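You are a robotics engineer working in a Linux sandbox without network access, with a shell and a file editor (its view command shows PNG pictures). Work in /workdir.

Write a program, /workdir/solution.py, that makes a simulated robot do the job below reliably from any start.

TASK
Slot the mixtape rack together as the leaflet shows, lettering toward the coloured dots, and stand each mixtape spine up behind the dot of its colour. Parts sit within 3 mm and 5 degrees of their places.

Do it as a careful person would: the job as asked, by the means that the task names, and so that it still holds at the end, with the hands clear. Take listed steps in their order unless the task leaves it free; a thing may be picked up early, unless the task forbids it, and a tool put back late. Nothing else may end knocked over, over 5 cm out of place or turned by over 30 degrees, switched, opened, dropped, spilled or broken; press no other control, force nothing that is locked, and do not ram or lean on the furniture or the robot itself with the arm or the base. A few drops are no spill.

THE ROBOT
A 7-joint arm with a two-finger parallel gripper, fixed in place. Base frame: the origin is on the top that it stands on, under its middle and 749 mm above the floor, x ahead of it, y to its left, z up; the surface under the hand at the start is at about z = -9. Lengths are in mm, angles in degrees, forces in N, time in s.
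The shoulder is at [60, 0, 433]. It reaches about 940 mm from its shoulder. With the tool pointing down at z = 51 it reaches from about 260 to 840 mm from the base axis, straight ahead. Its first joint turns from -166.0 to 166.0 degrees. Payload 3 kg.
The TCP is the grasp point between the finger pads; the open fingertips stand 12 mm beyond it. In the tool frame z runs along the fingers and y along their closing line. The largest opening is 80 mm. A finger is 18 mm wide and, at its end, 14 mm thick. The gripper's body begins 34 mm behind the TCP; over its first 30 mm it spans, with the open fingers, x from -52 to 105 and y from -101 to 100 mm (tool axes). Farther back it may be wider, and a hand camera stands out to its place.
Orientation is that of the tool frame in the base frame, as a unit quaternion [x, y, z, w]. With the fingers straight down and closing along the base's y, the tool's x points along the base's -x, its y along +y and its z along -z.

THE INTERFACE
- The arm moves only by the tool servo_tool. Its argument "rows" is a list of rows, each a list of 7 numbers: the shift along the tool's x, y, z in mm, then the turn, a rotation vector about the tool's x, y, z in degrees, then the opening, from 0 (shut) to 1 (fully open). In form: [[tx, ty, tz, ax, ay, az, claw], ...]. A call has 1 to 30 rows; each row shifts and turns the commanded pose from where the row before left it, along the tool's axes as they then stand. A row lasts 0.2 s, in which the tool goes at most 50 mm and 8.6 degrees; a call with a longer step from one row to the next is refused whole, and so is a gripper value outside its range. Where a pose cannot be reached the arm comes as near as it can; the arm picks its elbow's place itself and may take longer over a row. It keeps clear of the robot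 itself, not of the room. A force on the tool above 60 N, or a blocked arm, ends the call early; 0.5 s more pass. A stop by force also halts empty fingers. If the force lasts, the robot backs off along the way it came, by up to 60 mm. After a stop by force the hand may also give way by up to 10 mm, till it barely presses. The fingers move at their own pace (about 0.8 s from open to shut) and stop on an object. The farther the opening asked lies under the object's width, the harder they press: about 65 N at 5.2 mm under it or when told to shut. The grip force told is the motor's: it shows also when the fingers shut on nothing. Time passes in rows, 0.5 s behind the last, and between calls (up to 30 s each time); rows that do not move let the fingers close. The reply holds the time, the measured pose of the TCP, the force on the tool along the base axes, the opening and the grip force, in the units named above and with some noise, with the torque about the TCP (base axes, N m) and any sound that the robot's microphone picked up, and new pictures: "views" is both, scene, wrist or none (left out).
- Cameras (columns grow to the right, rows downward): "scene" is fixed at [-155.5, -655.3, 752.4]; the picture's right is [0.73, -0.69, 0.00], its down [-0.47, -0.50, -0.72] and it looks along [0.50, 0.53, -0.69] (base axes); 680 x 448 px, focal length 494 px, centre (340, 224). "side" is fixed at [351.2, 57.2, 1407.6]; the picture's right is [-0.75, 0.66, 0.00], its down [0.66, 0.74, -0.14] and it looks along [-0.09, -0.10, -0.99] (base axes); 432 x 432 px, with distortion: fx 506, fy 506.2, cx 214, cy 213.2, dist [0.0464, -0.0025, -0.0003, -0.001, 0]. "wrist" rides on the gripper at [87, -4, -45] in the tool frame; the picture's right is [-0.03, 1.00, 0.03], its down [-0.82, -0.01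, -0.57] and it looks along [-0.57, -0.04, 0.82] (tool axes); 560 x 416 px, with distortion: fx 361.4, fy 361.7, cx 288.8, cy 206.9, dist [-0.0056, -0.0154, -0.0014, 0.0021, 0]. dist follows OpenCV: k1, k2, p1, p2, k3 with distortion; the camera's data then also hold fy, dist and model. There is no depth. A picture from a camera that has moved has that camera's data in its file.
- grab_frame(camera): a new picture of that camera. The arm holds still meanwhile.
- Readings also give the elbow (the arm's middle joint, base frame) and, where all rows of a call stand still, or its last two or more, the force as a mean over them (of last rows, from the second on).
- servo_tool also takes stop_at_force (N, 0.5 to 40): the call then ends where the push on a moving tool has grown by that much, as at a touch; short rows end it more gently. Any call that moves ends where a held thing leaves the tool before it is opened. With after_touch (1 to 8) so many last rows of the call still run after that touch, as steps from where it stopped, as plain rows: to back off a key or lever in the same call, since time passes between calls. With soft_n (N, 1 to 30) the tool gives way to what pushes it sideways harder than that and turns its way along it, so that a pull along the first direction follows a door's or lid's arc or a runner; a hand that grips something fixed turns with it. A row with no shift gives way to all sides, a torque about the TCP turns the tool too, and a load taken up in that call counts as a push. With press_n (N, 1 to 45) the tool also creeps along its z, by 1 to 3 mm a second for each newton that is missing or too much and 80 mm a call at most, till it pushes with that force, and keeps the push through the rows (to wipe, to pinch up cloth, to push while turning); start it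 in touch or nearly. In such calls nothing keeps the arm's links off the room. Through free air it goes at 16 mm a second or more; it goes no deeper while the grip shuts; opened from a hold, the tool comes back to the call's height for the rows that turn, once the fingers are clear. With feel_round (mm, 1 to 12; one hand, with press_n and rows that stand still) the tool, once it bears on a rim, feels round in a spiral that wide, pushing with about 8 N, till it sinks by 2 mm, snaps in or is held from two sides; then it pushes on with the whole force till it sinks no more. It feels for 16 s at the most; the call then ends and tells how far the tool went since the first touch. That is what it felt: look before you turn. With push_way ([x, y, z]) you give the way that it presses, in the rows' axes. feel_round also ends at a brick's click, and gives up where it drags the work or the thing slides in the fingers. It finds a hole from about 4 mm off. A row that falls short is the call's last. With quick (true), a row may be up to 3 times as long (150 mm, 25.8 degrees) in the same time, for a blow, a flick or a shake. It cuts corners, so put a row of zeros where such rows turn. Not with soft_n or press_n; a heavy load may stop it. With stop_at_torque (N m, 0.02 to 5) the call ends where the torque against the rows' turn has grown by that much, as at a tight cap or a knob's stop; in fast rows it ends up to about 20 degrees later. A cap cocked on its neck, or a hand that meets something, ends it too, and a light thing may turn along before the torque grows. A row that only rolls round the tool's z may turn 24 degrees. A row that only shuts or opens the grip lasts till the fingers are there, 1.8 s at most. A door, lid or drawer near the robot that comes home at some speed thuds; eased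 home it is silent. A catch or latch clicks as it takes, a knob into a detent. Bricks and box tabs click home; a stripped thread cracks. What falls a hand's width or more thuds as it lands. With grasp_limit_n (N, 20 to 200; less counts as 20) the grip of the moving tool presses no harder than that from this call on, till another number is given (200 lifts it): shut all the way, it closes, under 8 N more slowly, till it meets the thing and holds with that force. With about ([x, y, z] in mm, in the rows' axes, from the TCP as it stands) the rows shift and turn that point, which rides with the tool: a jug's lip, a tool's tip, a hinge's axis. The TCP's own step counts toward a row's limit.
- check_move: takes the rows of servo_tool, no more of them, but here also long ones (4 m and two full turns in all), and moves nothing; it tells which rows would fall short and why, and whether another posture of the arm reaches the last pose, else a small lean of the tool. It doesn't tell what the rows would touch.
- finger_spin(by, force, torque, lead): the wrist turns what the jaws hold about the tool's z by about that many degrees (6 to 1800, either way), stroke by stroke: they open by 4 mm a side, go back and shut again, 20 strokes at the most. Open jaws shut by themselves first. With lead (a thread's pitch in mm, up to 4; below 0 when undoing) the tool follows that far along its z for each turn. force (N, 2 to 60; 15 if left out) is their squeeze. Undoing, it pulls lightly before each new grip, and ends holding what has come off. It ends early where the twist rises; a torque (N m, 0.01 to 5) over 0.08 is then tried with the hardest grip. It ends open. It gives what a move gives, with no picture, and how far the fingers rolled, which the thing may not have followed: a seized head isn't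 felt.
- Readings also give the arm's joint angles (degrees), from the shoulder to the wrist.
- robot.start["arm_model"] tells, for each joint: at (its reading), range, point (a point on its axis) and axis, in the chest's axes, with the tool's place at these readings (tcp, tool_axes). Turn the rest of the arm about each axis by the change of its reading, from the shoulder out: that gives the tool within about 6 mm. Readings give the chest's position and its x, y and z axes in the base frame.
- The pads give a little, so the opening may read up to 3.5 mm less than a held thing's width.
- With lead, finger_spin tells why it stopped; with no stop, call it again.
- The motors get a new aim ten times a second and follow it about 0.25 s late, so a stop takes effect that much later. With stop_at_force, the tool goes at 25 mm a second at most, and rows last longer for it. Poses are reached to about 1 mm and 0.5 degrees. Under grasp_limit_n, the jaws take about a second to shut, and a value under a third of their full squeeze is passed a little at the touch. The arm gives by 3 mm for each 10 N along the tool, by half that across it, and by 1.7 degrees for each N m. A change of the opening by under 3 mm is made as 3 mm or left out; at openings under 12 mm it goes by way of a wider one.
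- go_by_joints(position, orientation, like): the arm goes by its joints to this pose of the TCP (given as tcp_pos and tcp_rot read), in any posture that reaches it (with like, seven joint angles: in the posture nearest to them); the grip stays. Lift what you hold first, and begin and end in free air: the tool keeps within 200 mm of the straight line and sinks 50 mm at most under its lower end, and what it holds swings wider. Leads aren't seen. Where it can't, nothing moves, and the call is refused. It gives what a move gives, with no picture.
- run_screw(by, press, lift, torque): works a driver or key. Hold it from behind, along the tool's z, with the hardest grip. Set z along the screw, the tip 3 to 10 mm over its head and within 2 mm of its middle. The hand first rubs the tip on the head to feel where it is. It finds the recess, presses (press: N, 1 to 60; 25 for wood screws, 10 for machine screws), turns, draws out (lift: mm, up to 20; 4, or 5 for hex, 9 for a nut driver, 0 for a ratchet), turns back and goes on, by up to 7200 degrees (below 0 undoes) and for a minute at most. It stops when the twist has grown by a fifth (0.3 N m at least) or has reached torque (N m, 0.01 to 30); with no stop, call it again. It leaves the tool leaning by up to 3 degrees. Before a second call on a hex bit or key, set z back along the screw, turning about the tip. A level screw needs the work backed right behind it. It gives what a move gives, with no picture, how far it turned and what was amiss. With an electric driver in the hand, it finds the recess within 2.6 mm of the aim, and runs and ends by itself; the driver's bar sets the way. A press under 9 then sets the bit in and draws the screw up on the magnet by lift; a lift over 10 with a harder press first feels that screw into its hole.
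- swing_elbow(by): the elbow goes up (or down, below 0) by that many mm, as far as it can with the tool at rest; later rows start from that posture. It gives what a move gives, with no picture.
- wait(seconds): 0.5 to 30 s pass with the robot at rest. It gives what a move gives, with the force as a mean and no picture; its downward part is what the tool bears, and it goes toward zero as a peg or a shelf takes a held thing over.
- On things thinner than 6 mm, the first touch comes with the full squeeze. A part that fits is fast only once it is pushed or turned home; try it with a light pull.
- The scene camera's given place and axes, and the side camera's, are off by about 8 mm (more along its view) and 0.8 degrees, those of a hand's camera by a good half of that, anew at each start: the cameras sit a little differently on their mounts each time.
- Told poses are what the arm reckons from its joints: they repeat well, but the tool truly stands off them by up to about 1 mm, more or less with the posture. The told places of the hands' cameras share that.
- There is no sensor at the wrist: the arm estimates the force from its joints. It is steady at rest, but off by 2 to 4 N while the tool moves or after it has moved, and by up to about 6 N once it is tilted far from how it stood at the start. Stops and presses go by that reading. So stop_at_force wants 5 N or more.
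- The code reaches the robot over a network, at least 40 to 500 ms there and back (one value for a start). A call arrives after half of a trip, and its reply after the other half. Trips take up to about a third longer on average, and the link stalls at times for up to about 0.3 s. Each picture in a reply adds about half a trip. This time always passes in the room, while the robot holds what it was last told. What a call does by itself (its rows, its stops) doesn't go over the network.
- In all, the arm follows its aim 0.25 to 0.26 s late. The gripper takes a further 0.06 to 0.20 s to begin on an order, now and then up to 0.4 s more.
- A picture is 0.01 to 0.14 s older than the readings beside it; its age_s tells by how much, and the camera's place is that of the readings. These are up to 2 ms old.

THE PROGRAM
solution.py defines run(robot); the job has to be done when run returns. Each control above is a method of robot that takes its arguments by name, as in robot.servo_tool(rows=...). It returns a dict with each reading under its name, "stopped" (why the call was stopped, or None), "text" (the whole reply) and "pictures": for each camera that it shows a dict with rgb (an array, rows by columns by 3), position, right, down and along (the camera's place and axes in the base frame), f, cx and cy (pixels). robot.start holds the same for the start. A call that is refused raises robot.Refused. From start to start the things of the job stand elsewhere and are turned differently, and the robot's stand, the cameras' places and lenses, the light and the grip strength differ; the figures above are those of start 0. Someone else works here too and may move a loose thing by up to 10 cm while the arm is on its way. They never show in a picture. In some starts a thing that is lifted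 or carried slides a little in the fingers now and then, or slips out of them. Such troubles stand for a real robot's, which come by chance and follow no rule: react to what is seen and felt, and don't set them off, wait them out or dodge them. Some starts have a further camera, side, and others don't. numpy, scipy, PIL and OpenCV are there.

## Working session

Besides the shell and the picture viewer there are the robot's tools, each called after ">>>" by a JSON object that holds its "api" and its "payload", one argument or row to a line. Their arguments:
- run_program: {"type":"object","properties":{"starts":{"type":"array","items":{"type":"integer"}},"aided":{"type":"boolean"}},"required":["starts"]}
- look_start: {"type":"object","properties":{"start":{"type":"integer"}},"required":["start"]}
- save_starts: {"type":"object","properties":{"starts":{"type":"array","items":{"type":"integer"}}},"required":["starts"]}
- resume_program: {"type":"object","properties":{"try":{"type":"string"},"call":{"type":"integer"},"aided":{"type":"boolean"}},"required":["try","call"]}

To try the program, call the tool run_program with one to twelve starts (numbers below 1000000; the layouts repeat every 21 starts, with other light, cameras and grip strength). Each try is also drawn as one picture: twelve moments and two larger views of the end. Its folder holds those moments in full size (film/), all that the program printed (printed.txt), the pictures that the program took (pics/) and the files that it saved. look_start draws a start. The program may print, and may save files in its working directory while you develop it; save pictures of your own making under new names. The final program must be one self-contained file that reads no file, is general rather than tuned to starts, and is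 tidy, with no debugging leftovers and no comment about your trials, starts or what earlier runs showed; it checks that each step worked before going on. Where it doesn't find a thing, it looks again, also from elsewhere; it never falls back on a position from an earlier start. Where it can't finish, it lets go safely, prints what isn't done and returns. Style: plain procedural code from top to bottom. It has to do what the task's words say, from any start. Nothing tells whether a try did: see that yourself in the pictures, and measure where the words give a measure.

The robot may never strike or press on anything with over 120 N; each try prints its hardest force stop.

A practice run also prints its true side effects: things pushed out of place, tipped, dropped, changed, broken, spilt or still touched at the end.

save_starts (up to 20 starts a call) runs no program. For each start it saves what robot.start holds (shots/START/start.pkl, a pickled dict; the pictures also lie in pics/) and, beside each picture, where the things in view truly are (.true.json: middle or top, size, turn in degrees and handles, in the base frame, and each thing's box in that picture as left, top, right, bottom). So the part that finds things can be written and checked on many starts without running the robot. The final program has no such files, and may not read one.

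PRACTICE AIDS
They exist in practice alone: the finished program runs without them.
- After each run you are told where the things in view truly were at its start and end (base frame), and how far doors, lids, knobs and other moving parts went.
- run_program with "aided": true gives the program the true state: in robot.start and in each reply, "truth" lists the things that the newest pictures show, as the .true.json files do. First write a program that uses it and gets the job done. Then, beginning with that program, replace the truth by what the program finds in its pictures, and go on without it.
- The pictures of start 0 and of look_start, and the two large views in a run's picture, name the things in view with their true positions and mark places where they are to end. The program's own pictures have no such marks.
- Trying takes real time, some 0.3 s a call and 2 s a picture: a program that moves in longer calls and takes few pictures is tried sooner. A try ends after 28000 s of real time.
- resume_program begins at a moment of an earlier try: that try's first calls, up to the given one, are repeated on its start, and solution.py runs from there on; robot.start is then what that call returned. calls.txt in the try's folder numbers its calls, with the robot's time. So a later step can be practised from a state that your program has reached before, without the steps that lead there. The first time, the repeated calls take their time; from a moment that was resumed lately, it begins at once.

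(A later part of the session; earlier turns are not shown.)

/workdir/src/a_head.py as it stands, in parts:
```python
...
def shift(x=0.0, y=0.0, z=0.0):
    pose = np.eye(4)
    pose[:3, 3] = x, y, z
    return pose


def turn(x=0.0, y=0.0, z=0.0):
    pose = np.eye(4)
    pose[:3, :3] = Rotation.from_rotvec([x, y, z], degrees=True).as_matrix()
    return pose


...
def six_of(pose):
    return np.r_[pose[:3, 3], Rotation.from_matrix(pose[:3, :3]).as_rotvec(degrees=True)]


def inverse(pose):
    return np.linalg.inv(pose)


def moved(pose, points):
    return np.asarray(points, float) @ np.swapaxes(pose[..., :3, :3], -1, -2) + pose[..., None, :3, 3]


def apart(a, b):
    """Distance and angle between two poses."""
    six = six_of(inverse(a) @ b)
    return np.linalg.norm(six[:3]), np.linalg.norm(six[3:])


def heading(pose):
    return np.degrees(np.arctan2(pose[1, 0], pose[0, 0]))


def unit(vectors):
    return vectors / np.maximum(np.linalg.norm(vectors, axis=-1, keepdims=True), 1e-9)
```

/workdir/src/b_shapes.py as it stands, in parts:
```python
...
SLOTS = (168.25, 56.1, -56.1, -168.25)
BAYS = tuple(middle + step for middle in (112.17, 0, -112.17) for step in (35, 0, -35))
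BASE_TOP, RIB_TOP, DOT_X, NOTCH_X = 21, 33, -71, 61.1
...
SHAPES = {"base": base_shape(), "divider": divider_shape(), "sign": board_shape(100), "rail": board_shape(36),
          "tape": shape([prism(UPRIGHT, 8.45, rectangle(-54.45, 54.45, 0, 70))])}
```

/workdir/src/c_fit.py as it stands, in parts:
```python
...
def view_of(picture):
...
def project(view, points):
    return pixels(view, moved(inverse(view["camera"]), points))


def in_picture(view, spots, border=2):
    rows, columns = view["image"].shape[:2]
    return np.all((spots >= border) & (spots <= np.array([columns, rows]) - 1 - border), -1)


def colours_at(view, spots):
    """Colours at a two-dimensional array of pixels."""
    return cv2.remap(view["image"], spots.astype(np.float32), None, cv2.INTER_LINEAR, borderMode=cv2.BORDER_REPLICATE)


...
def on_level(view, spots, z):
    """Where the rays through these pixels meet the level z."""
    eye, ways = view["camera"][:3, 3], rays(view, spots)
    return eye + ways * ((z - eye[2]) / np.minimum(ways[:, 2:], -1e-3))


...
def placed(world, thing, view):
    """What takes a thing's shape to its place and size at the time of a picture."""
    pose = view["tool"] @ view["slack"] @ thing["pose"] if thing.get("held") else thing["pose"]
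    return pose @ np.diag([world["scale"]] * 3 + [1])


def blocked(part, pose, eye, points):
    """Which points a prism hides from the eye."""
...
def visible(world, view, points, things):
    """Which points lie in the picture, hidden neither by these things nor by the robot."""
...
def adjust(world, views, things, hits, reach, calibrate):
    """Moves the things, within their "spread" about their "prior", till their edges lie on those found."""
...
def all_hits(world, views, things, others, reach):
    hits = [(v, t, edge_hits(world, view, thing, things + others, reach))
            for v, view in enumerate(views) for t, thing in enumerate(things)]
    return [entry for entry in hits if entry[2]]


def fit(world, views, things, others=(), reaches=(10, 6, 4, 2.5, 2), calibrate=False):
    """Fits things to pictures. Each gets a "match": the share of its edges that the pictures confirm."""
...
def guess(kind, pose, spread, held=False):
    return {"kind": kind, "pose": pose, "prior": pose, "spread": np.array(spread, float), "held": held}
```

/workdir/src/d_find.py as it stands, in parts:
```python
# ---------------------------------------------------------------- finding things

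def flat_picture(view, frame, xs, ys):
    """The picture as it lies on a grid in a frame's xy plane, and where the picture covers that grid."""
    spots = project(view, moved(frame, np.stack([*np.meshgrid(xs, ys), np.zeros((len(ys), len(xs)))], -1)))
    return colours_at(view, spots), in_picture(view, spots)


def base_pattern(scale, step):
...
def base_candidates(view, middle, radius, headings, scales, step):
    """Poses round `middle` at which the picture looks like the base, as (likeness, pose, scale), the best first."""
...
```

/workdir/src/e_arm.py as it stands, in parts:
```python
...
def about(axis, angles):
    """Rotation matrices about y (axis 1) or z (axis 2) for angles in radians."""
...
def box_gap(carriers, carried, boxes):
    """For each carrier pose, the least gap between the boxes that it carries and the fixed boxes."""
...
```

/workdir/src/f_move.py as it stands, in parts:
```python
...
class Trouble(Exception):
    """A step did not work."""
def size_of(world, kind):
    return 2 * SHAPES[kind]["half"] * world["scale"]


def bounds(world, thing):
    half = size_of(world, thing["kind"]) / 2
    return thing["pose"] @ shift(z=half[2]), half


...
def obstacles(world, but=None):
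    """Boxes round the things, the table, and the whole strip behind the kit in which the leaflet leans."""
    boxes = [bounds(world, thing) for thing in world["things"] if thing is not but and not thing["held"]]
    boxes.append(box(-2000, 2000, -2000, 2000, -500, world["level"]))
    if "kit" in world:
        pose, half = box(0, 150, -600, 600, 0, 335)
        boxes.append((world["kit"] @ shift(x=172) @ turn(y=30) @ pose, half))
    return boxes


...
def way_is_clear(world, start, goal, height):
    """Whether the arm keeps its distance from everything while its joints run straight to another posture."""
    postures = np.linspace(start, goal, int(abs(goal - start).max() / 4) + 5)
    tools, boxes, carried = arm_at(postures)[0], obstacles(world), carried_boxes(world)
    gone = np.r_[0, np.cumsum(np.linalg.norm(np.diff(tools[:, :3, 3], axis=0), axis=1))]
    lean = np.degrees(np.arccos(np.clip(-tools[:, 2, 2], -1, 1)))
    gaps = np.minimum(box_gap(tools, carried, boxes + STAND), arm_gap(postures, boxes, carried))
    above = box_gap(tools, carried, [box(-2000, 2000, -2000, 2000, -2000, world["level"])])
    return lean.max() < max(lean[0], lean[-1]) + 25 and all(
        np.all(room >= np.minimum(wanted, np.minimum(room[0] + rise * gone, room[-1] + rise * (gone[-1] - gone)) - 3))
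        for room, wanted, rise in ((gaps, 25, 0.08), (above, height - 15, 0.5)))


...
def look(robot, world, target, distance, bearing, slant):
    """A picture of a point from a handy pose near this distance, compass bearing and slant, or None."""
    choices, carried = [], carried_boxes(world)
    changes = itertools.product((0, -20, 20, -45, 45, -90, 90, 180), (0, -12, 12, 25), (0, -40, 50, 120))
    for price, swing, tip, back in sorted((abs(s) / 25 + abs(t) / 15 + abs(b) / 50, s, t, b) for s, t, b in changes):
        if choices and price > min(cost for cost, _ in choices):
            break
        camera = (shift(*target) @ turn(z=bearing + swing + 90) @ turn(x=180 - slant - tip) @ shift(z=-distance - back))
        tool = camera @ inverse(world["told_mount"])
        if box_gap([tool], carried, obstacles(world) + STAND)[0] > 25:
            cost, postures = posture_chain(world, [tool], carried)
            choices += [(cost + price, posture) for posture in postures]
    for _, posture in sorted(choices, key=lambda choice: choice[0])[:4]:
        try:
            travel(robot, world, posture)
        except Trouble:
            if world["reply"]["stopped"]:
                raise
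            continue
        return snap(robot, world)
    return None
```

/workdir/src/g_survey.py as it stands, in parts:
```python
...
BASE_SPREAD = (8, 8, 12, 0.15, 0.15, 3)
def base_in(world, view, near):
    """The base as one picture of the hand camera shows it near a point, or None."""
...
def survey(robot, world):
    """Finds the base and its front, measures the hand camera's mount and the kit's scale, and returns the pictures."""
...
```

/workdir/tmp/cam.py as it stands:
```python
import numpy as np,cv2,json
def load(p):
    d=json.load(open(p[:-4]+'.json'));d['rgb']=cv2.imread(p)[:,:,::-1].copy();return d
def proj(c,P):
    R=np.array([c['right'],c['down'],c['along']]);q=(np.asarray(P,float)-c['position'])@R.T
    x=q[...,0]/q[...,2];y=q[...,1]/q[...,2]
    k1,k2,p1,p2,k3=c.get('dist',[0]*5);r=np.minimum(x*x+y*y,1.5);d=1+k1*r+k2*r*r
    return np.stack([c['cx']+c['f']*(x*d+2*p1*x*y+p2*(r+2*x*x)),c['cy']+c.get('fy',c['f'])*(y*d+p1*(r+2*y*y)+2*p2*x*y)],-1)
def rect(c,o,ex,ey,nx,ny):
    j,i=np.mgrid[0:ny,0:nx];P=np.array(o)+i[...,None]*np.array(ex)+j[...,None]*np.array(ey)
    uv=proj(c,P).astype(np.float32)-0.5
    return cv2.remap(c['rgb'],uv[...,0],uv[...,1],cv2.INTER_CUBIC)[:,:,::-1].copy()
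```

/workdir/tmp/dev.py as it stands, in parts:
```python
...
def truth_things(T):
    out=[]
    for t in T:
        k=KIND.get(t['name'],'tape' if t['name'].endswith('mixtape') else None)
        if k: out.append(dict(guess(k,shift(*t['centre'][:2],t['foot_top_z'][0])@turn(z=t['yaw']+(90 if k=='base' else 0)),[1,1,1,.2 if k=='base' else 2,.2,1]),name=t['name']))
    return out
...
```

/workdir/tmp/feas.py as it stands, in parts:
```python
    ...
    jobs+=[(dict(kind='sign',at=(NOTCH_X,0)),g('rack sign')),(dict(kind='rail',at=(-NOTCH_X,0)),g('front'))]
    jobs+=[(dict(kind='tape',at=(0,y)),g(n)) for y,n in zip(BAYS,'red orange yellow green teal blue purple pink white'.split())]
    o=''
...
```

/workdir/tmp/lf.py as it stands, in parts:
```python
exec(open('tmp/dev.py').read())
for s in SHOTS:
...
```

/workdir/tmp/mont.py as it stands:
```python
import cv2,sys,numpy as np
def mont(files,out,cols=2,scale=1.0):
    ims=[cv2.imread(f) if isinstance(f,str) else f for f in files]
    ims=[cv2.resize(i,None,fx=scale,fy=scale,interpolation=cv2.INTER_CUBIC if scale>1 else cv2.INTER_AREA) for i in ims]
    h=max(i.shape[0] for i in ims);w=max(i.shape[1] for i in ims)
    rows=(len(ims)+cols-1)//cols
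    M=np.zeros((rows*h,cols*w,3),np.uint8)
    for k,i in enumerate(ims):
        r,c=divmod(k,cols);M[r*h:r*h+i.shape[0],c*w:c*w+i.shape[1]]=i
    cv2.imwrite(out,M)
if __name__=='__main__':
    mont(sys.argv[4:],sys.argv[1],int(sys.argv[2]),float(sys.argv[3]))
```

View /workdir/tmp/m.png

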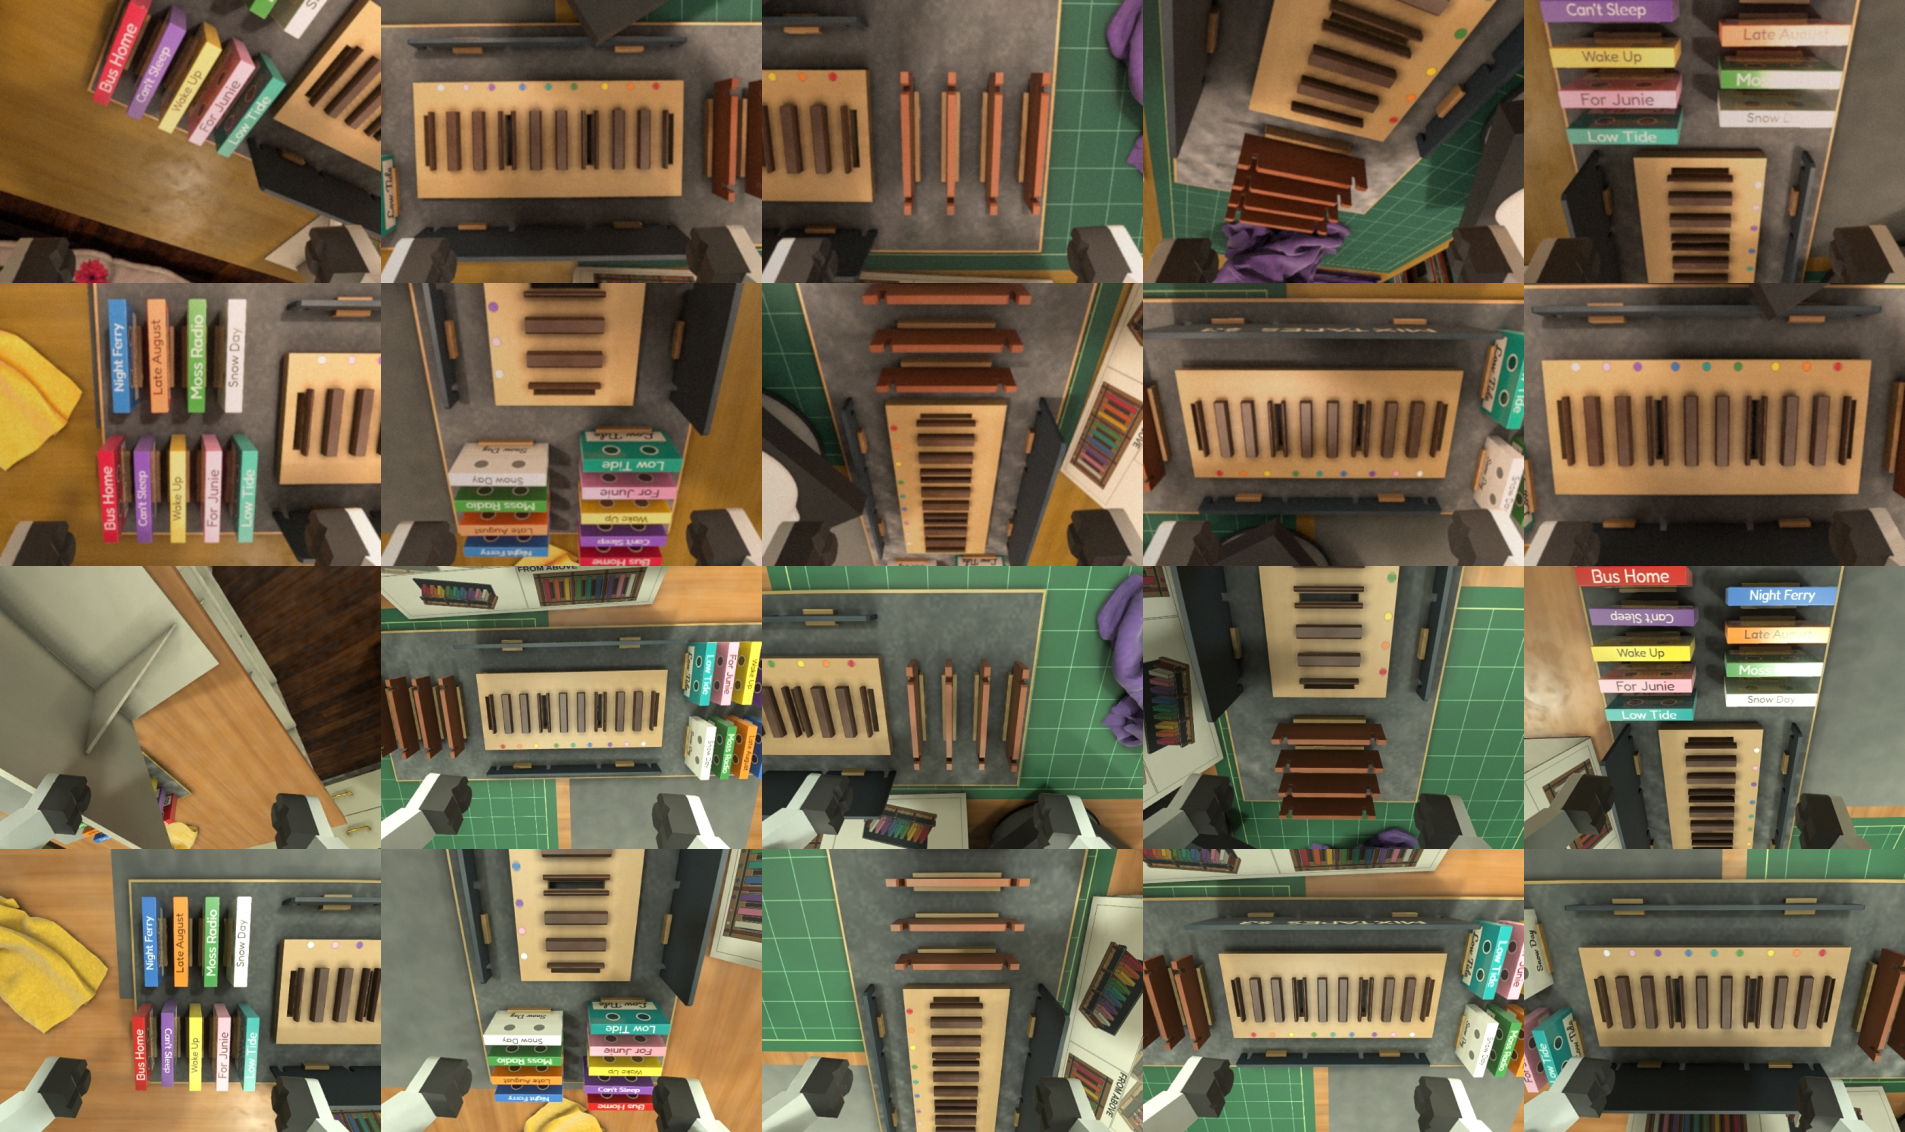

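```bash
cd /workdir; cat > solution.py <<'E'
def run(robot):
    robot.wait(seconds=10)
E
cat >> src/d_find.py <<'E'
def trace(view):
    """Adds to a view its straight lines and, for each of twelve directions, a map of where edges run that way."""
    bright = 16 * np.sqrt(view["image"])
    dx, dy = (cv2.Sobel(cv2.GaussianBlur(bright, (0, 0), 0.6), cv2.CV_32F, *order) for order in ((1, 0), (0, 1)))
    floor = 6 + 1.5 * np.median(np.hypot(dx, dy).max(2))
    edges = cv2.Canny((8 * dx).astype(np.int16), (8 * dy).astype(np.int16), 8 * floor, 12 * floor, L2gradient=True) > 0
    doubled = np.angle(((dx + 1j * dy) ** 2).sum(2))
    maps = []
    for direction in range(12):
        fitting = edges & (np.cos(doubled + np.pi - direction * np.pi / 6) > 0.8)
        near = np.exp(-(cv2.distanceTransform(np.uint8(~fitting), cv2.DIST_L2, 3) / 1.8) ** 2)
        maps.append(near - cv2.blur(near, (41, 41)))
    lines = [cv2.createLineSegmentDetector().detect(np.uint8(np.minimum(bright[..., k], 255)))[0] for k in range(3)]
    view["lines"] = np.concatenate([np.zeros((1, 2, 2))] + [found.reshape(-1, 2, 2) for found in lines if found is not None])
    view["edges"] = np.array(maps)


def support(view, poses, points, tangents):
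    """How well edges in a picture bear out these points at each of the poses, and which lie in the picture."""
    spots = project(view, moved(poses, points))
    steps = project(view, moved(poses, points + tangents)) - spots
    inside = in_picture(view, spots)
    direction = np.round(np.arctan2(steps[..., 1], steps[..., 0]) * 12 / np.pi).astype(int) % 12
    spots = np.round(spots * inside[..., None]).astype(int)
    return view["edges"][direction, spots[..., 1], spots[..., 0]] * inside, inside


def top_lines(world, views, kind):
    """Poses, right but for a shift along the part, that put a part's top edge on a line which the pictures agree on."""
    length, thickness, height = size_of(world, kind)
    ends = np.concatenate([on_level(view, view["lines"], world["level"] + height).reshape(-1, 2, 3) for view in views])
    ends = np.concatenate([ends, ends[:, ::-1]])
    spans = np.linalg.norm(ends[:, 1] - ends[:, 0], axis=1)
    usable = (spans > 35) & (spans < length + 25)
    ends, spans = ends[usable], spans[usable]
    poses = np.tile(np.eye(4), (len(ends), 1, 1))
    poses[:, :3, :3] = about(2, np.arctan2(*(ends[:, 1] - ends[:, 0]).T[1::-1]))
    poses[:, :3, 3] = ends.mean(1)
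    poses = poses @ shift(0, thickness / 2, -height)
    points = np.array([(x, y, height) for x in np.linspace(-40, 40, 11) for y in (-thickness / 2, thickness / 2)])
    good, inside = np.sum([support(view, poses, points, [1, 0, 0]) for view in views], (0, 3))
    chosen = []
    for number in np.argsort(-good / (inside + 20) * spans ** 0.1):
        near = [six_of(inverse(poses[other]) @ poses[number]) for other in chosen
                if np.linalg.norm(poses[other, :2, 3] - poses[number, :2, 3]) < length / 3]
        if not any(abs(six[1]) < 2 and abs((six[5] + 90) % 180 - 90) < 2 for six in near):
            chosen.append(number)
        if len(chosen) == 20 + 3 * COUNT[kind]:
            break
    return [(poses[number], abs(length - spans[number]) / 2 + 6) for number in chosen]


def part_candidates(world, views, kind):
    """Places at which a part of this kind seems to stand, as (likeness, part)."""
    form, found = SHAPES[kind], []
    index = np.flatnonzero(np.diff(np.floor(np.cumsum(form["weights"]) * 1.5), prepend=0))
    points, tangents = form["points"][index] * world["scale"], form["tangents"][index]
    for pose, play in top_lines(world, views, kind):
        poses = pose @ np.array([shift(x=x) for x in np.arange(-play, play, 1.5)])
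        good = inside = np.zeros(len(poses))
        for view in views:
            seen = ~blocked(form["prisms"][0], placed(world, {"pose": pose}, view), view["camera"][:3, 3], moved(pose, points))
            more_good, more_inside = support(view, poses, points[seen], tangents[seen])
            good, inside = good + more_good.sum(1), inside + more_inside.sum(1)
        likeness = good / (inside + len(points) / 2)
        found.append((likeness.max(), guess(kind, poses[likeness.argmax()], STANDING_SPREAD)))
    return found


def find_parts(world, views):
    """Adds to the known things those of the missing parts that the pictures show."""
    for view in views:
        if "edges" not in view:
            trace(view)
    found = [entry for kind in COUNT if missing(world, kind) for entry in part_candidates(world, views, kind)]
    for likeness, part in sorted(found, key=lambda entry: -entry[0]):
        others = [bounds(world, thing) for thing in world["things"] if not thing["held"]]
        if likeness > 0.12 and missing(world, part["kind"]) and box_gap([np.eye(4)], [bounds(world, part)], others)[0] > -2:
            fit(world, views, [part], world["things"], reaches=(4, 2.5, 2))
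            DEBUG and print(part["kind"], round(likeness, 2), round(part["match"], 2), round(part["shown"]))
            if part["match"] > 0.55:
                world["things"].append(part)


def missing(world, kind):
    return COUNT[kind] - sum(thing["kind"] == kind for thing in world["things"])


COUNT = {"divider": len(SLOTS), "sign": 1, "rail": 1, "tape": len(BAYS)}
STANDING_SPREAD = (6, 6, 0.7, 2, 0.3, 3)
DEBUG = True


E
cat > tmp/t1.py <<'E'
exec(open('tmp/dev.py').read())
def calib(world,views,kit):
    base=guess('base',kit,BASE_SPREAD);world.update(base=base,things=[base],kit=kit)
    good=[];hits=[]
    for v in views:
        s=base_in(world,v,kit[:3,3])
        if not s: print('no base');continue
        if apart(s['pose'],kit)[1]>90: s=guess('base',s['pose']@turn(z=180),s['spread'])
        hits+=[(len(good),0,dict(h,thing=base)) for _,_,h in all_hits(world,[v],[s],[],2)];good.append(v)
    for reach in (100,10,2): adjust(world,good,[base],hits,reach,True)
    return base
for d in sys.argv[1:]:
    D=pickle.load(open(d+'/survey.pkl','rb'));views=D['views']
    for v in views: v['image']=v['image'].astype(np.float32)
    world=dict(told_mount=D['told_mount'],mount=D['told_mount'],scale=.97,things=[]);t0=time.time()
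    base=calib(world,[views[0],views[-2],views[-1]],D['kit'])
    rep=lambda:print(six_of(inverse(world['told_mount'])@world['mount']),round(world['scale'],4),six_of(base['pose']),round(base.get('match',0),2),round(time.time()-t0,1))
    rep()
    for v in views: v['camera']=v['tool']@v['slack']@world['mount']
    fit(world,views,[base],reaches=(6,4,2.5,2),calibrate=True);rep()
    world['level']=base['pose'][2,3]
    find_parts(world,views);rep()
    fit(world,views,world['things'],reaches=(3,2),calibrate=True);rep()
    T=truth_things(D['truth'])
    for t in world['things'][1:]:
        e=min((six_of(inverse(u['pose']@turn(z=a))@t['pose']) for u in T if u['kind']==t['kind'] for a in (0,180)),key=np.linalg.norm)
        if abs(e).max()>1.5: print(t['kind'],e,round(t['match'],2))
    print([missing(world,k) for k in COUNT])
E
python3 tmp/t1.py runs/009_start{2,13,37}
```

```text
[ 2.89 -0.01 -1.83 -0.52  0.05 -0.11] 0.9791 [ 211.94 -237.79    1.74   -0.04    0.02  -31.44] 0 2.5
[ 2.76  0.8  -3.05 -0.47  0.08 -0.06] 0.9777 [ 212.28 -237.64    3.38   -0.03    0.02  -31.48] 0.89 3.0
tape 0.48 0.92 166
tape 0.48 0.94 131
tape 0.43 0.89 88
tape 0.43 0.82 94
divider 0.41 0.84 436
tape 0.39 0.89 104
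tape 0.39 0.86 91
tape 0.36 0.84 90
tape 0.35 0.9 53
divider 0.34 0.84 263
rail 0.34 0.83 607
sign 0.34 0.79 501
divider 0.33 0.88 269
tape 0.3 0.88 60
divider 0.29 0.86 183
[ 2.76  0.8  -3.05 -0.47  0.08 -0.06] 0.9777 [ 212.28 -237.64    3.38   -0.03    0.02  -31.48] 0.89 7.0
[ 2.53  0.7  -3.27 -0.51  0.12 -0.07] 0.9767 [ 212.4  -237.65    3.96   -0.02    0.01  -31.47] 0.89 7.9
divider [-0.29 -1.76 -0.18 -1.12  0.01  0.53] 0.86
[0, 0, 0, 0]
[ 0.89 -1.41  1.02  0.06 -0.12 -0.1 ] 0.9432 [550.24  47.15   5.95   0.02   0.06 129.31] 0 2.2
[ 1.55 -1.04  1.51  0.07 -0.22  0.1 ] 0.9405 [550.08  47.16   6.64   0.02   0.09 129.12] 0.95 2.8
tape 0.52 0.98 188
tape 0.51 0.96 217
rail 0.47 0.96 647
tape 0.46 0.97 157
divider 0.46 0.9 549
sign 0.46 0.92 519
divider 0.45 0.94 377
divider 0.44 0.91 442
tape 0.43 0.86 150
tape 0.4 0.97 80
tape 0.39 0.98 104
tape 0.38 0.93 145
divider 0.35 0.9 193
tape 0.33 0.95 88
tape 0.31 0.94 75
[ 1.55 -1.04  1.51  0.07 -0.22  0.1 ] 0.9405 [550.08  47.16   6.64   0.02   0.09 129.12] 0.95 7.1
[ 1.44 -0.96  0.82  0.06 -0.21  0.11] 0.9408 [550.09  47.24   7.09   0.02   0.06 129.12] 0.95 8.3
divider [-0.01  1.83 -0.2   0.66 -0.03  0.11] 0.9
[0, 0, 0, 0]
[-1.12  1.9   4.73 -0.09 -0.28 -0.05] 0.9325 [382.19 351.14   5.62   0.07   0.08  -8.35] 0 2.2
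[-2.17  2.78  3.93 -0.09 -0.13 -0.44] 0.9301 [382.26 351.17   7.48   0.05   0.08  -7.92] 0.9 2.7
tape 0.47 0.93 189
rail 0.45 0.9 570
tape 0.44 0.92 135
tape 0.43 0.92 137
divider 0.43 0.9 393
tape 0.41 0.91 114
divider 0.4 0.91 240
tape 0.4 0.95 123
divider 0.39 0.87 463
sign 0.37 0.88 563
tape 0.36 0.92 95
tape 0.35 0.89 79
tape 0.34 0.96 86
divider 0.33 0.87 201
tape 0.29 0.87 75
[-2.17  2.78  3.93 -0.09 -0.13 -0.44] 0.9301 [382.26 351.17   7.48   0.05   0.08  -7.92] 0.9 7.0
[-1.96  3.21  3.21 -0.05 -0.16 -0.43] 0.9301 [382.32 351.07   8.03   0.     0.08  -7.94] 0.89 8.1
tape [-0.78  0.18 -1.73  0.28  0.08  0.1 ] 0.94
divider [ 0.28 -0.2  -1.68 -0.07  0.05  0.06] 0.9
tape [ 0.41  0.63 -1.86  0.27 -0.09  0.03] 0.9
divider [ 0.18 -0.76 -1.56 -0.3   0.02  0.02] 0.91
divider [ 0.55 -0.87 -1.59 -1.09 -0.04  0.34] 0.87
tape [ 0.35  0.12 -1.61  0.51 -0.08 -0.07] 0.94
divider [ 0.07 -0.78 -1.61 -0.04  0.07  0.  ] 0.87
tape [-0.42 -1.38 -1.86 -0.95  0.09 -0.19] 0.87
[0, 0, 0, 0]
```

>>> {"api": "run_program", "payload": {
  "starts": [37],
  "aided": true
}}

```text
start 37: the program ran to its end; ended at 11 s after 1 calls; force stops 0; side effects: wj swift foot tipped; wj swift collar tipped; picture: runs/010_start37/film.png
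truly, at the start (base frame, mm): rack divider middle [431.0, 699.0, 37.0], turned 172.0 degrees; rack divider middle [425.0, 655.0, 37.0], turned 172.0 degrees; rack divider middle [419.0, 611.0, 37.0], turned 172.0 degrees; rack divider middle [413.0, 567.0, 37.0], turned 171.0 degrees; front rail middle [261.0, 368.0, 26.0], turned 82.0 degrees; rack sign middle [504.0, 334.0, 55.0], turned 82.0 degrees; red mixtape middle [402.0, -16.0, 41.0], turned 172.0 degrees; orange mixtape middle [271.0, 55.0, 41.0], turned 172.0 degrees; yellow mixtape middle [412.0, 54.0, 41.0], turned 172.0 degrees; green mixtape middle [276.0, 90.0, 41.0], turned 172.0 degrees; teal mixtape middle [422.0, 124.0, 41.0], turned 172.0 degrees; blue mixtape middle [266.0, 20.0, 41.0], turned 172.0 degrees; purple mixtape middle [407.0, 19.0, 41.0], turned 172.0 degrees; pink mixtape middle [417.0, 89.0, 41.0], turned 172.0 degrees; white mixtape middle [281.0, 126.0, 41.0], turned 172.0 degrees; tape rack base middle [383.0, 351.0, 24.0], turned -98.0 degrees
truly, at the end (base frame, mm): rack divider middle [431.0, 699.0, 37.0], turned 172.0 degrees; rack divider middle [425.0, 655.0, 37.0], turned 172.0 degrees; rack divider middle [419.0, 611.0, 37.0], turned 172.0 degrees; rack divider middle [413.0, 567.0, 37.0], turned 171.0 degrees; front rail middle [261.0, 368.0, 26.0], turned 82.0 degrees; rack sign middle [504.0, 334.0, 55.0], turned 82.0 degrees; red mixtape middle [402.0, -16.0, 41.0], turned 172.0 degrees; orange mixtape middle [271.0, 55.0, 41.0], turned 172.0 degrees; yellow mixtape middle [412.0, 54.0, 41.0], turned 172.0 degrees; green mixtape middle [276.0, 90.0, 41.0], turned 172.0 degrees; teal mixtape middle [422.0, 124.0, 41.0], turned 172.0 degrees; blue mixtape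 middle [266.0, 20.0, 41.0], turned 172.0 degrees; purple mixtape middle [407.0, 19.0, 41.0], turned 172.0 degrees; pink mixtape middle [417.0, 89.0, 41.0], turned 172.0 degrees; white mixtape middle [281.0, 126.0, 41.0], turned 172.0 degrees; tape rack base middle [383.0, 351.0, 24.0], turned -98.0 degrees
```

```bash
cd /workdir; python3 - <<'E'
p='/workdir/src/d_find.py';s=open(p).read()
s=s.replace('''            DEBUG and print(part["kind"], round(likeness, 2), round(part["match"], 2), round(part["shown"]))
''','''            log("cand", part["kind"], round(likeness, 2), round(part["match"], 2), round(part["shown"]), six_of(part["pose"]))  #dev
''')
s=s.replace('''COUNT = {"divider": len(SLOTS), "sign": 1, "rail": 1, "tape": len(BAYS)}
STANDING_SPREAD = (6, 6, 0.7, 2, 0.3, 3)
DEBUG = True


''','')
s=s.replace('''finding things

''','''finding things

COUNT = {"divider": len(SLOTS), "sign": 1, "rail": 1, "tape": len(BAYS)}
STANDING_SPREAD = (6, 6, 0.7, 2, 0.3, 3)
BASE_SPREAD = (8, 8, 12, 0.15, 0.15, 3)


''',1)
open(p,'w').write(s)
E
cat > src/g_survey.py <<'E'
# ---------------------------------------------------------------- looking round

# Views of the kit: the point looked at in the base's frame, the distance, the bearing and the slant.
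BASE_VIEWS = [(20, 0, 390, 180, 22), (-10, 0, 340, 0, 22)]
PART_VIEWS = [(0, 270, 340, 0, 12), (0, 230, 360, -90, 22), (0, -210, 340, -90, 22), (0, -300, 340, 0, 12),
              (0, -250, 360, 90, 22), (0, 210, 340, 90, 22)]


def base_in(world, view, near):
    """The bare base as one picture of the hand camera shows it near a point, or None."""
    scales = world["scale"] * np.array([0.94, 0.98, 1.02, 1.06])
    for likeness, pose, scale in base_candidates(view, near, 400, range(0, 180, 3), scales, 3)[:4]:
        eye = view["camera"][:3, 3]
        base = guess("base", shift(*(pose[:3, 3] - eye) * (world["scale"] / scale - 1)) @ pose, (6, 6, 15, 0.7, 0.7, 2))
        fit(world, [view], [base], reaches=(5, 5, 3, 3, 2, 2))
        log("base_in", round(likeness, 2), round(base["match"], 2), round(base["shown"]), six_of(base["pose"]))  #dev
        if likeness > 0.35 and base["match"] > 0.65 and base["shown"] > 100:
            return base["pose"]
    return None


def find_base(robot, world):
    """Looks where the fixed cameras suggest the base, and then all round."""
    hints = [base_candidates(view_of(robot.grab_frame(camera=name)["pictures"][name]), (300, 0, 0), 720,
                             range(0, 180, 4), [world["scale"]], 4)[0]
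             for name in robot.start["pictures"] if name != "wrist"]
    places = [pose for _, pose, _ in sorted(hints, key=lambda hint: -hint[0])]
    for place in places + [turn(z=angle) @ shift(x=430) for angle in (0, -40, 40, -80, 80)]:
        outward = np.degrees(np.arctan2(place[1, 3], place[0, 3]))
        bearing = heading(place) + 180 * (np.cos(np.radians(heading(place) - outward)) < 0)
        view = look(robot, world, place[:3, 3], 430, bearing, 15)
        pose = base_in(world, view, place[:3, 3]) if view else None
        if pose is not None:
            return pose, view
    raise Trouble("the rack's base is nowhere to be seen")


def patch_colours(world, views, points):
    """The colours at some points, for each picture that shows most of them."""
    seen = [visible(world, view, points, world["things"]) for view in views]
    return [colours_at(view, project(view, points[None, shown]))[0] + 1
            for view, shown in zip(views, seen) if shown.mean() > 0.6]


def ring_colour(world, views, base, bay, radius):
    """The colour on a circle round the middle of a bay's dot."""
    angles = np.arange(12) * np.pi / 6
    ring = np.c_[DOT_X + radius * np.cos(angles), bay + radius * np.sin(angles), np.full(12, BASE_TOP)]
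    return typical(patch_colours(world, views, moved(base, ring * world["scale"])))


def typical(patches):
    """The usual colour of a patch, from those pictures in which glare washes it out least."""
    colours = sorted((np.median(patch, 0) for patch in patches), key=lambda colour: -np.ptp(np.log(colour)))
    return np.median(colours[:len(colours) // 2 + 1], 0) if colours else np.ones(3)


def dottiness(world, views, base):
    return np.median([np.ptp(np.log(ring_colour(world, views, base, bay, 2) / ring_colour(world, views, base, bay, 7.5)))
                      for bay in BAYS])


def views_of(robot, world, frame, plan):
    views = [look(robot, world, moved(frame, [(x, y, 30)])[0], distance, heading(frame) + bearing, slant)
             for x, y, distance, bearing, slant in plan]
    return [view for view in views if view]


def measure_base(robot, world):
    """Finds the base and its front, and measures on it the kit's scale and how the hand camera truly sits."""
    pose, view = find_base(robot, world)
    pose = max((pose, pose @ turn(z=180)), key=lambda way_round: dottiness(world, [view], way_round))
    kit = shift(*pose[:3, 3]) @ turn(z=heading(pose))
    world.update(kit=kit, floor=kit[2, 3] + 125)
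    sightings = [(view, pose)] + [(view, base_in(world, view, kit[:3, 3])) for view in views_of(robot, world, kit, BASE_VIEWS)]
    base, views, hits = guess("base", kit, BASE_SPREAD), [], []
    for view, pose in sightings:
        if pose is not None:
            alone = guess("base", pose @ turn(z=180 * (apart(pose, kit)[1] > 90)), BASE_SPREAD)
            hits += [(len(views), 0, dict(hit, thing=base)) for _, _, hit in all_hits(world, [view], [alone], [], 2)]
            views.append(view)
    for reach in (100, 10, 2):
        adjust(world, views, [base], hits, reach, True)
    fit(world, views, [base], reaches=(4, 2.5, 2), calibrate=True)
    if len(views) < 2 or base["match"] < 0.7:
        raise Trouble("the pictures of the base don't agree")
    world.update(base=base, things=[base], level=base["pose"][2, 3])
    return views


def survey(robot, world):
    """Finds the base and the parts. Returns the pictures."""
    views = measure_base(robot, world)
    base = world["base"]
    views += views_of(robot, world, base["pose"], PART_VIEWS)
    fit(world, views, [base], reaches=(6, 4, 2.5, 2), calibrate=True)
    world["level"] = base["pose"][2, 3]
    find_parts(world, views)
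    fit(world, views, world["things"], reaches=(3, 2, 2), calibrate=True)
    world.update(kit=base["pose"], level=base["pose"][2, 3], floor=base["pose"][2, 3])
    log("mount", six_of(inverse(world["told_mount"]) @ world["mount"]), world["scale"], six_of(base["pose"]))  #dev
    return views


def face_points(world, part, xs, ys, zs):
    """A grid on a part, given in shares of its length, thickness and height."""
    return moved(part["pose"], np.array(list(itertools.product(xs, ys, zs))) * size_of(world, part["kind"]))


def tape_colour(world, views, tape):
    return typical(patch_colours(world, views, face_points(world, tape, np.linspace(-0.47, 0.47, 24), (-0.37, 0.37), [1])))


def tint(colour):
    """Hue and saturation as a point in a plane, with pale colours spread out."""
    red, green, blue = colour / colour.max()
    point = np.array([red - (green + blue) / 2, (green - blue) * 0.866])
    return point / np.sqrt(np.linalg.norm(point) + 0.05)


def lettering(world, views, sign, side):
    """How much light writing the pictures show on one face of the sign; None if they don't show that face."""
    points = face_points(world, sign, np.linspace(-0.28, 0.28, 90), [side / 2], (0.72, 0.78, 0.84))
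    facing = [view for view in views if unit(view["camera"][:3, 3] - points.mean(0)) @ sign["pose"][:3, 1] * side > 0.1]
    contrasts = [np.log(np.percentile(patch[:, 0], 90) + 15) - np.log(np.percentile(patch[:, 0], 25) + 15)
                 for patch in patch_colours(world, facing, points)]
    return np.median(contrasts) if contrasts else None


E
sed -i 's/-500, world\["level"\]/-500, world["floor"]/; s/-2000, world\["level"\]/-2000, world["floor"]/' src/f_move.py
cat >> tmp/dev.py <<'E'
def log(*a):
    if os.environ.get('V'): print(*a)
def replay(d):
    D=pickle.load(open(d+'/survey.pkl','rb'));views=D['views']
    for v in views: v['image']=v['image'].astype(np.float32);v['slack']=np.eye(4)
    world=dict(told_mount=D['told_mount'],mount=D['told_mount'],scale=.97,things=[])
    queue=views if D.get('ordered') else [views[0],views[-2],views[-1]]+views[1:-2]
    queue=list(queue)
    def nxt(*a):
        if not queue: return None
        v=queue.pop(0);v['camera']=v['tool']@world['mount'];return v
    def fb(r,w):
        v=nxt();return base_in(w,v,D['kit'][:3,3]),v
    globals().update(look=nxt,find_base=fb)
    return world,survey(None,world),D
E
cat > tmp/t2.py <<'E'
exec(open('tmp/dev.py').read())
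NAMES='red orange yellow green teal blue purple pink white'.split()
for d in sys.argv[1:]:
    world,views,D=replay(d);T=truth_things(D['truth'])
    tapes=[min((t for t in world['things'] if t['kind']=='tape'),key=lambda t:apart(t['pose'],[u for u in T if u['name'].startswith(n)][0]['pose'])[0]) for n in NAMES]
    A=np.array([tape_colour(world,views,t) for t in tapes]);B=np.array([ring_colour(world,views,world['base']['pose'],b,2) for b in BAYS])
    a,b=np.array([tint(c) for c in A]),np.array([tint(c) for c in B])
    print(np.c_[A.round(),B.round(),a,b])
    C=((a[:,None]-b)**2).sum(2);print(linear_sum_assignment(C)[1],min((round(C[i,j]+C[j,i]-C[i,i]-C[j,j],3),i,j) for i in range(9) for j in range(i)))
    sg=[t for t in world['things'] if t['kind']=='sign'][0]
    print('letter',lettering(world,views,sg,-1),lettering(world,views,sg,1),'dots',[dottiness(world,views[:1],world['base']['pose']@turn(z=z)) for z in (0,180)])
E
python3 tmp/t2.py runs/009_start{2,13,37}
```

```text
[[215.    49.    67.   180.    56.    45.     0.83  -0.08   0.82   0.06]
 [217.   148.    97.   219.   114.    48.     0.6    0.28   0.74   0.3 ]
 [215.   189.   104.   222.   176.    54.     0.44   0.48   0.57   0.56]
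 [114.   164.    83.    88.   122.    56.    -0.09   0.62  -0.01   0.65]
 [ 80.   156.   126.    89.   137.   117.    -0.57   0.24  -0.46   0.21]
 [ 84.   130.   172.    92.   114.   155.    -0.56  -0.3   -0.43  -0.35]
 [152.    92.   165.   159.   102.   157.     0.21  -0.57   0.29  -0.47]
 [213.   153.   161.   220.   182.   164.     0.47  -0.06   0.41   0.13]
 [214.   199.   191.   223.   199.   178.     0.23   0.08   0.33   0.17]]
[0 1 2 3 4 5 6 7 8] (np.float32(0.047), 8, 7)
letter None 0.076897144 dots [np.float32(0.6288787), np.float32(0.010024425)]
[[219.    72.    58.   204.    86.    86.     0.81   0.06   0.73   0.  ]
 [253.   180.    79.   240.   160.   100.     0.61   0.43   0.61   0.29]
 [254.   252.   102.   246.   231.   111.     0.38   0.64   0.4    0.56]
 [110.   189.   104.   117.   165.    93.    -0.28   0.56  -0.11   0.57]
 [ 73.   196.   180.   111.   190.   152.    -0.74   0.08  -0.49   0.27]
 [ 95.   149.   212.   114.   149.   175.    -0.55  -0.35  -0.46  -0.21]
 [161.   116.   184.   152.   119.   165.     0.1   -0.52   0.11  -0.44]
 [253.   209.   209.   246.   200.   192.     0.37  -0.     0.4    0.06]
 [255.   255.   254.   252.   251.   232.     0.02   0.02   0.11   0.18]]
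[0 1 2 3 4 5 6 7 8] (np.float32(0.206), 2, 1)
letter 0.6238494 0.20172405 dots [np.float32(0.39478633), np.float32(0.004841918)]
[[215.    70.    82.   233.    97.    94.     0.77  -0.06   0.74   0.01]
 [255.   165.    80.   253.   173.    94.     0.65   0.36   0.61   0.35]
 [253.   235.    73.   256.   252.   101.     0.46   0.65   0.38   0.63]
 [122.   195.   135.   130.   187.   118.    -0.35   0.42  -0.2    0.51]
 [ 67.   174.   171.   109.   193.   187.    -0.75   0.02  -0.61   0.04]
 [ 93.   160.   246.   118.   157.   222.    -0.58  -0.39  -0.48  -0.37]
 [141.   102.   205.   162.   123.   214.    -0.09  -0.62  -0.04  -0.57]
 [252.   182.   217.   254.   203.   235.     0.38  -0.23   0.29  -0.23]
 [255.   255.   256.   255.   255.   250.    -0.01  -0.     0.05   0.06]]
[0 1 2 3 4 5 6 7 8] (np.float32(0.252), 2, 1)
letter 0.48972654 0.20919299 dots [np.float32(0.47474915), np.float32(0.007086988)]
```

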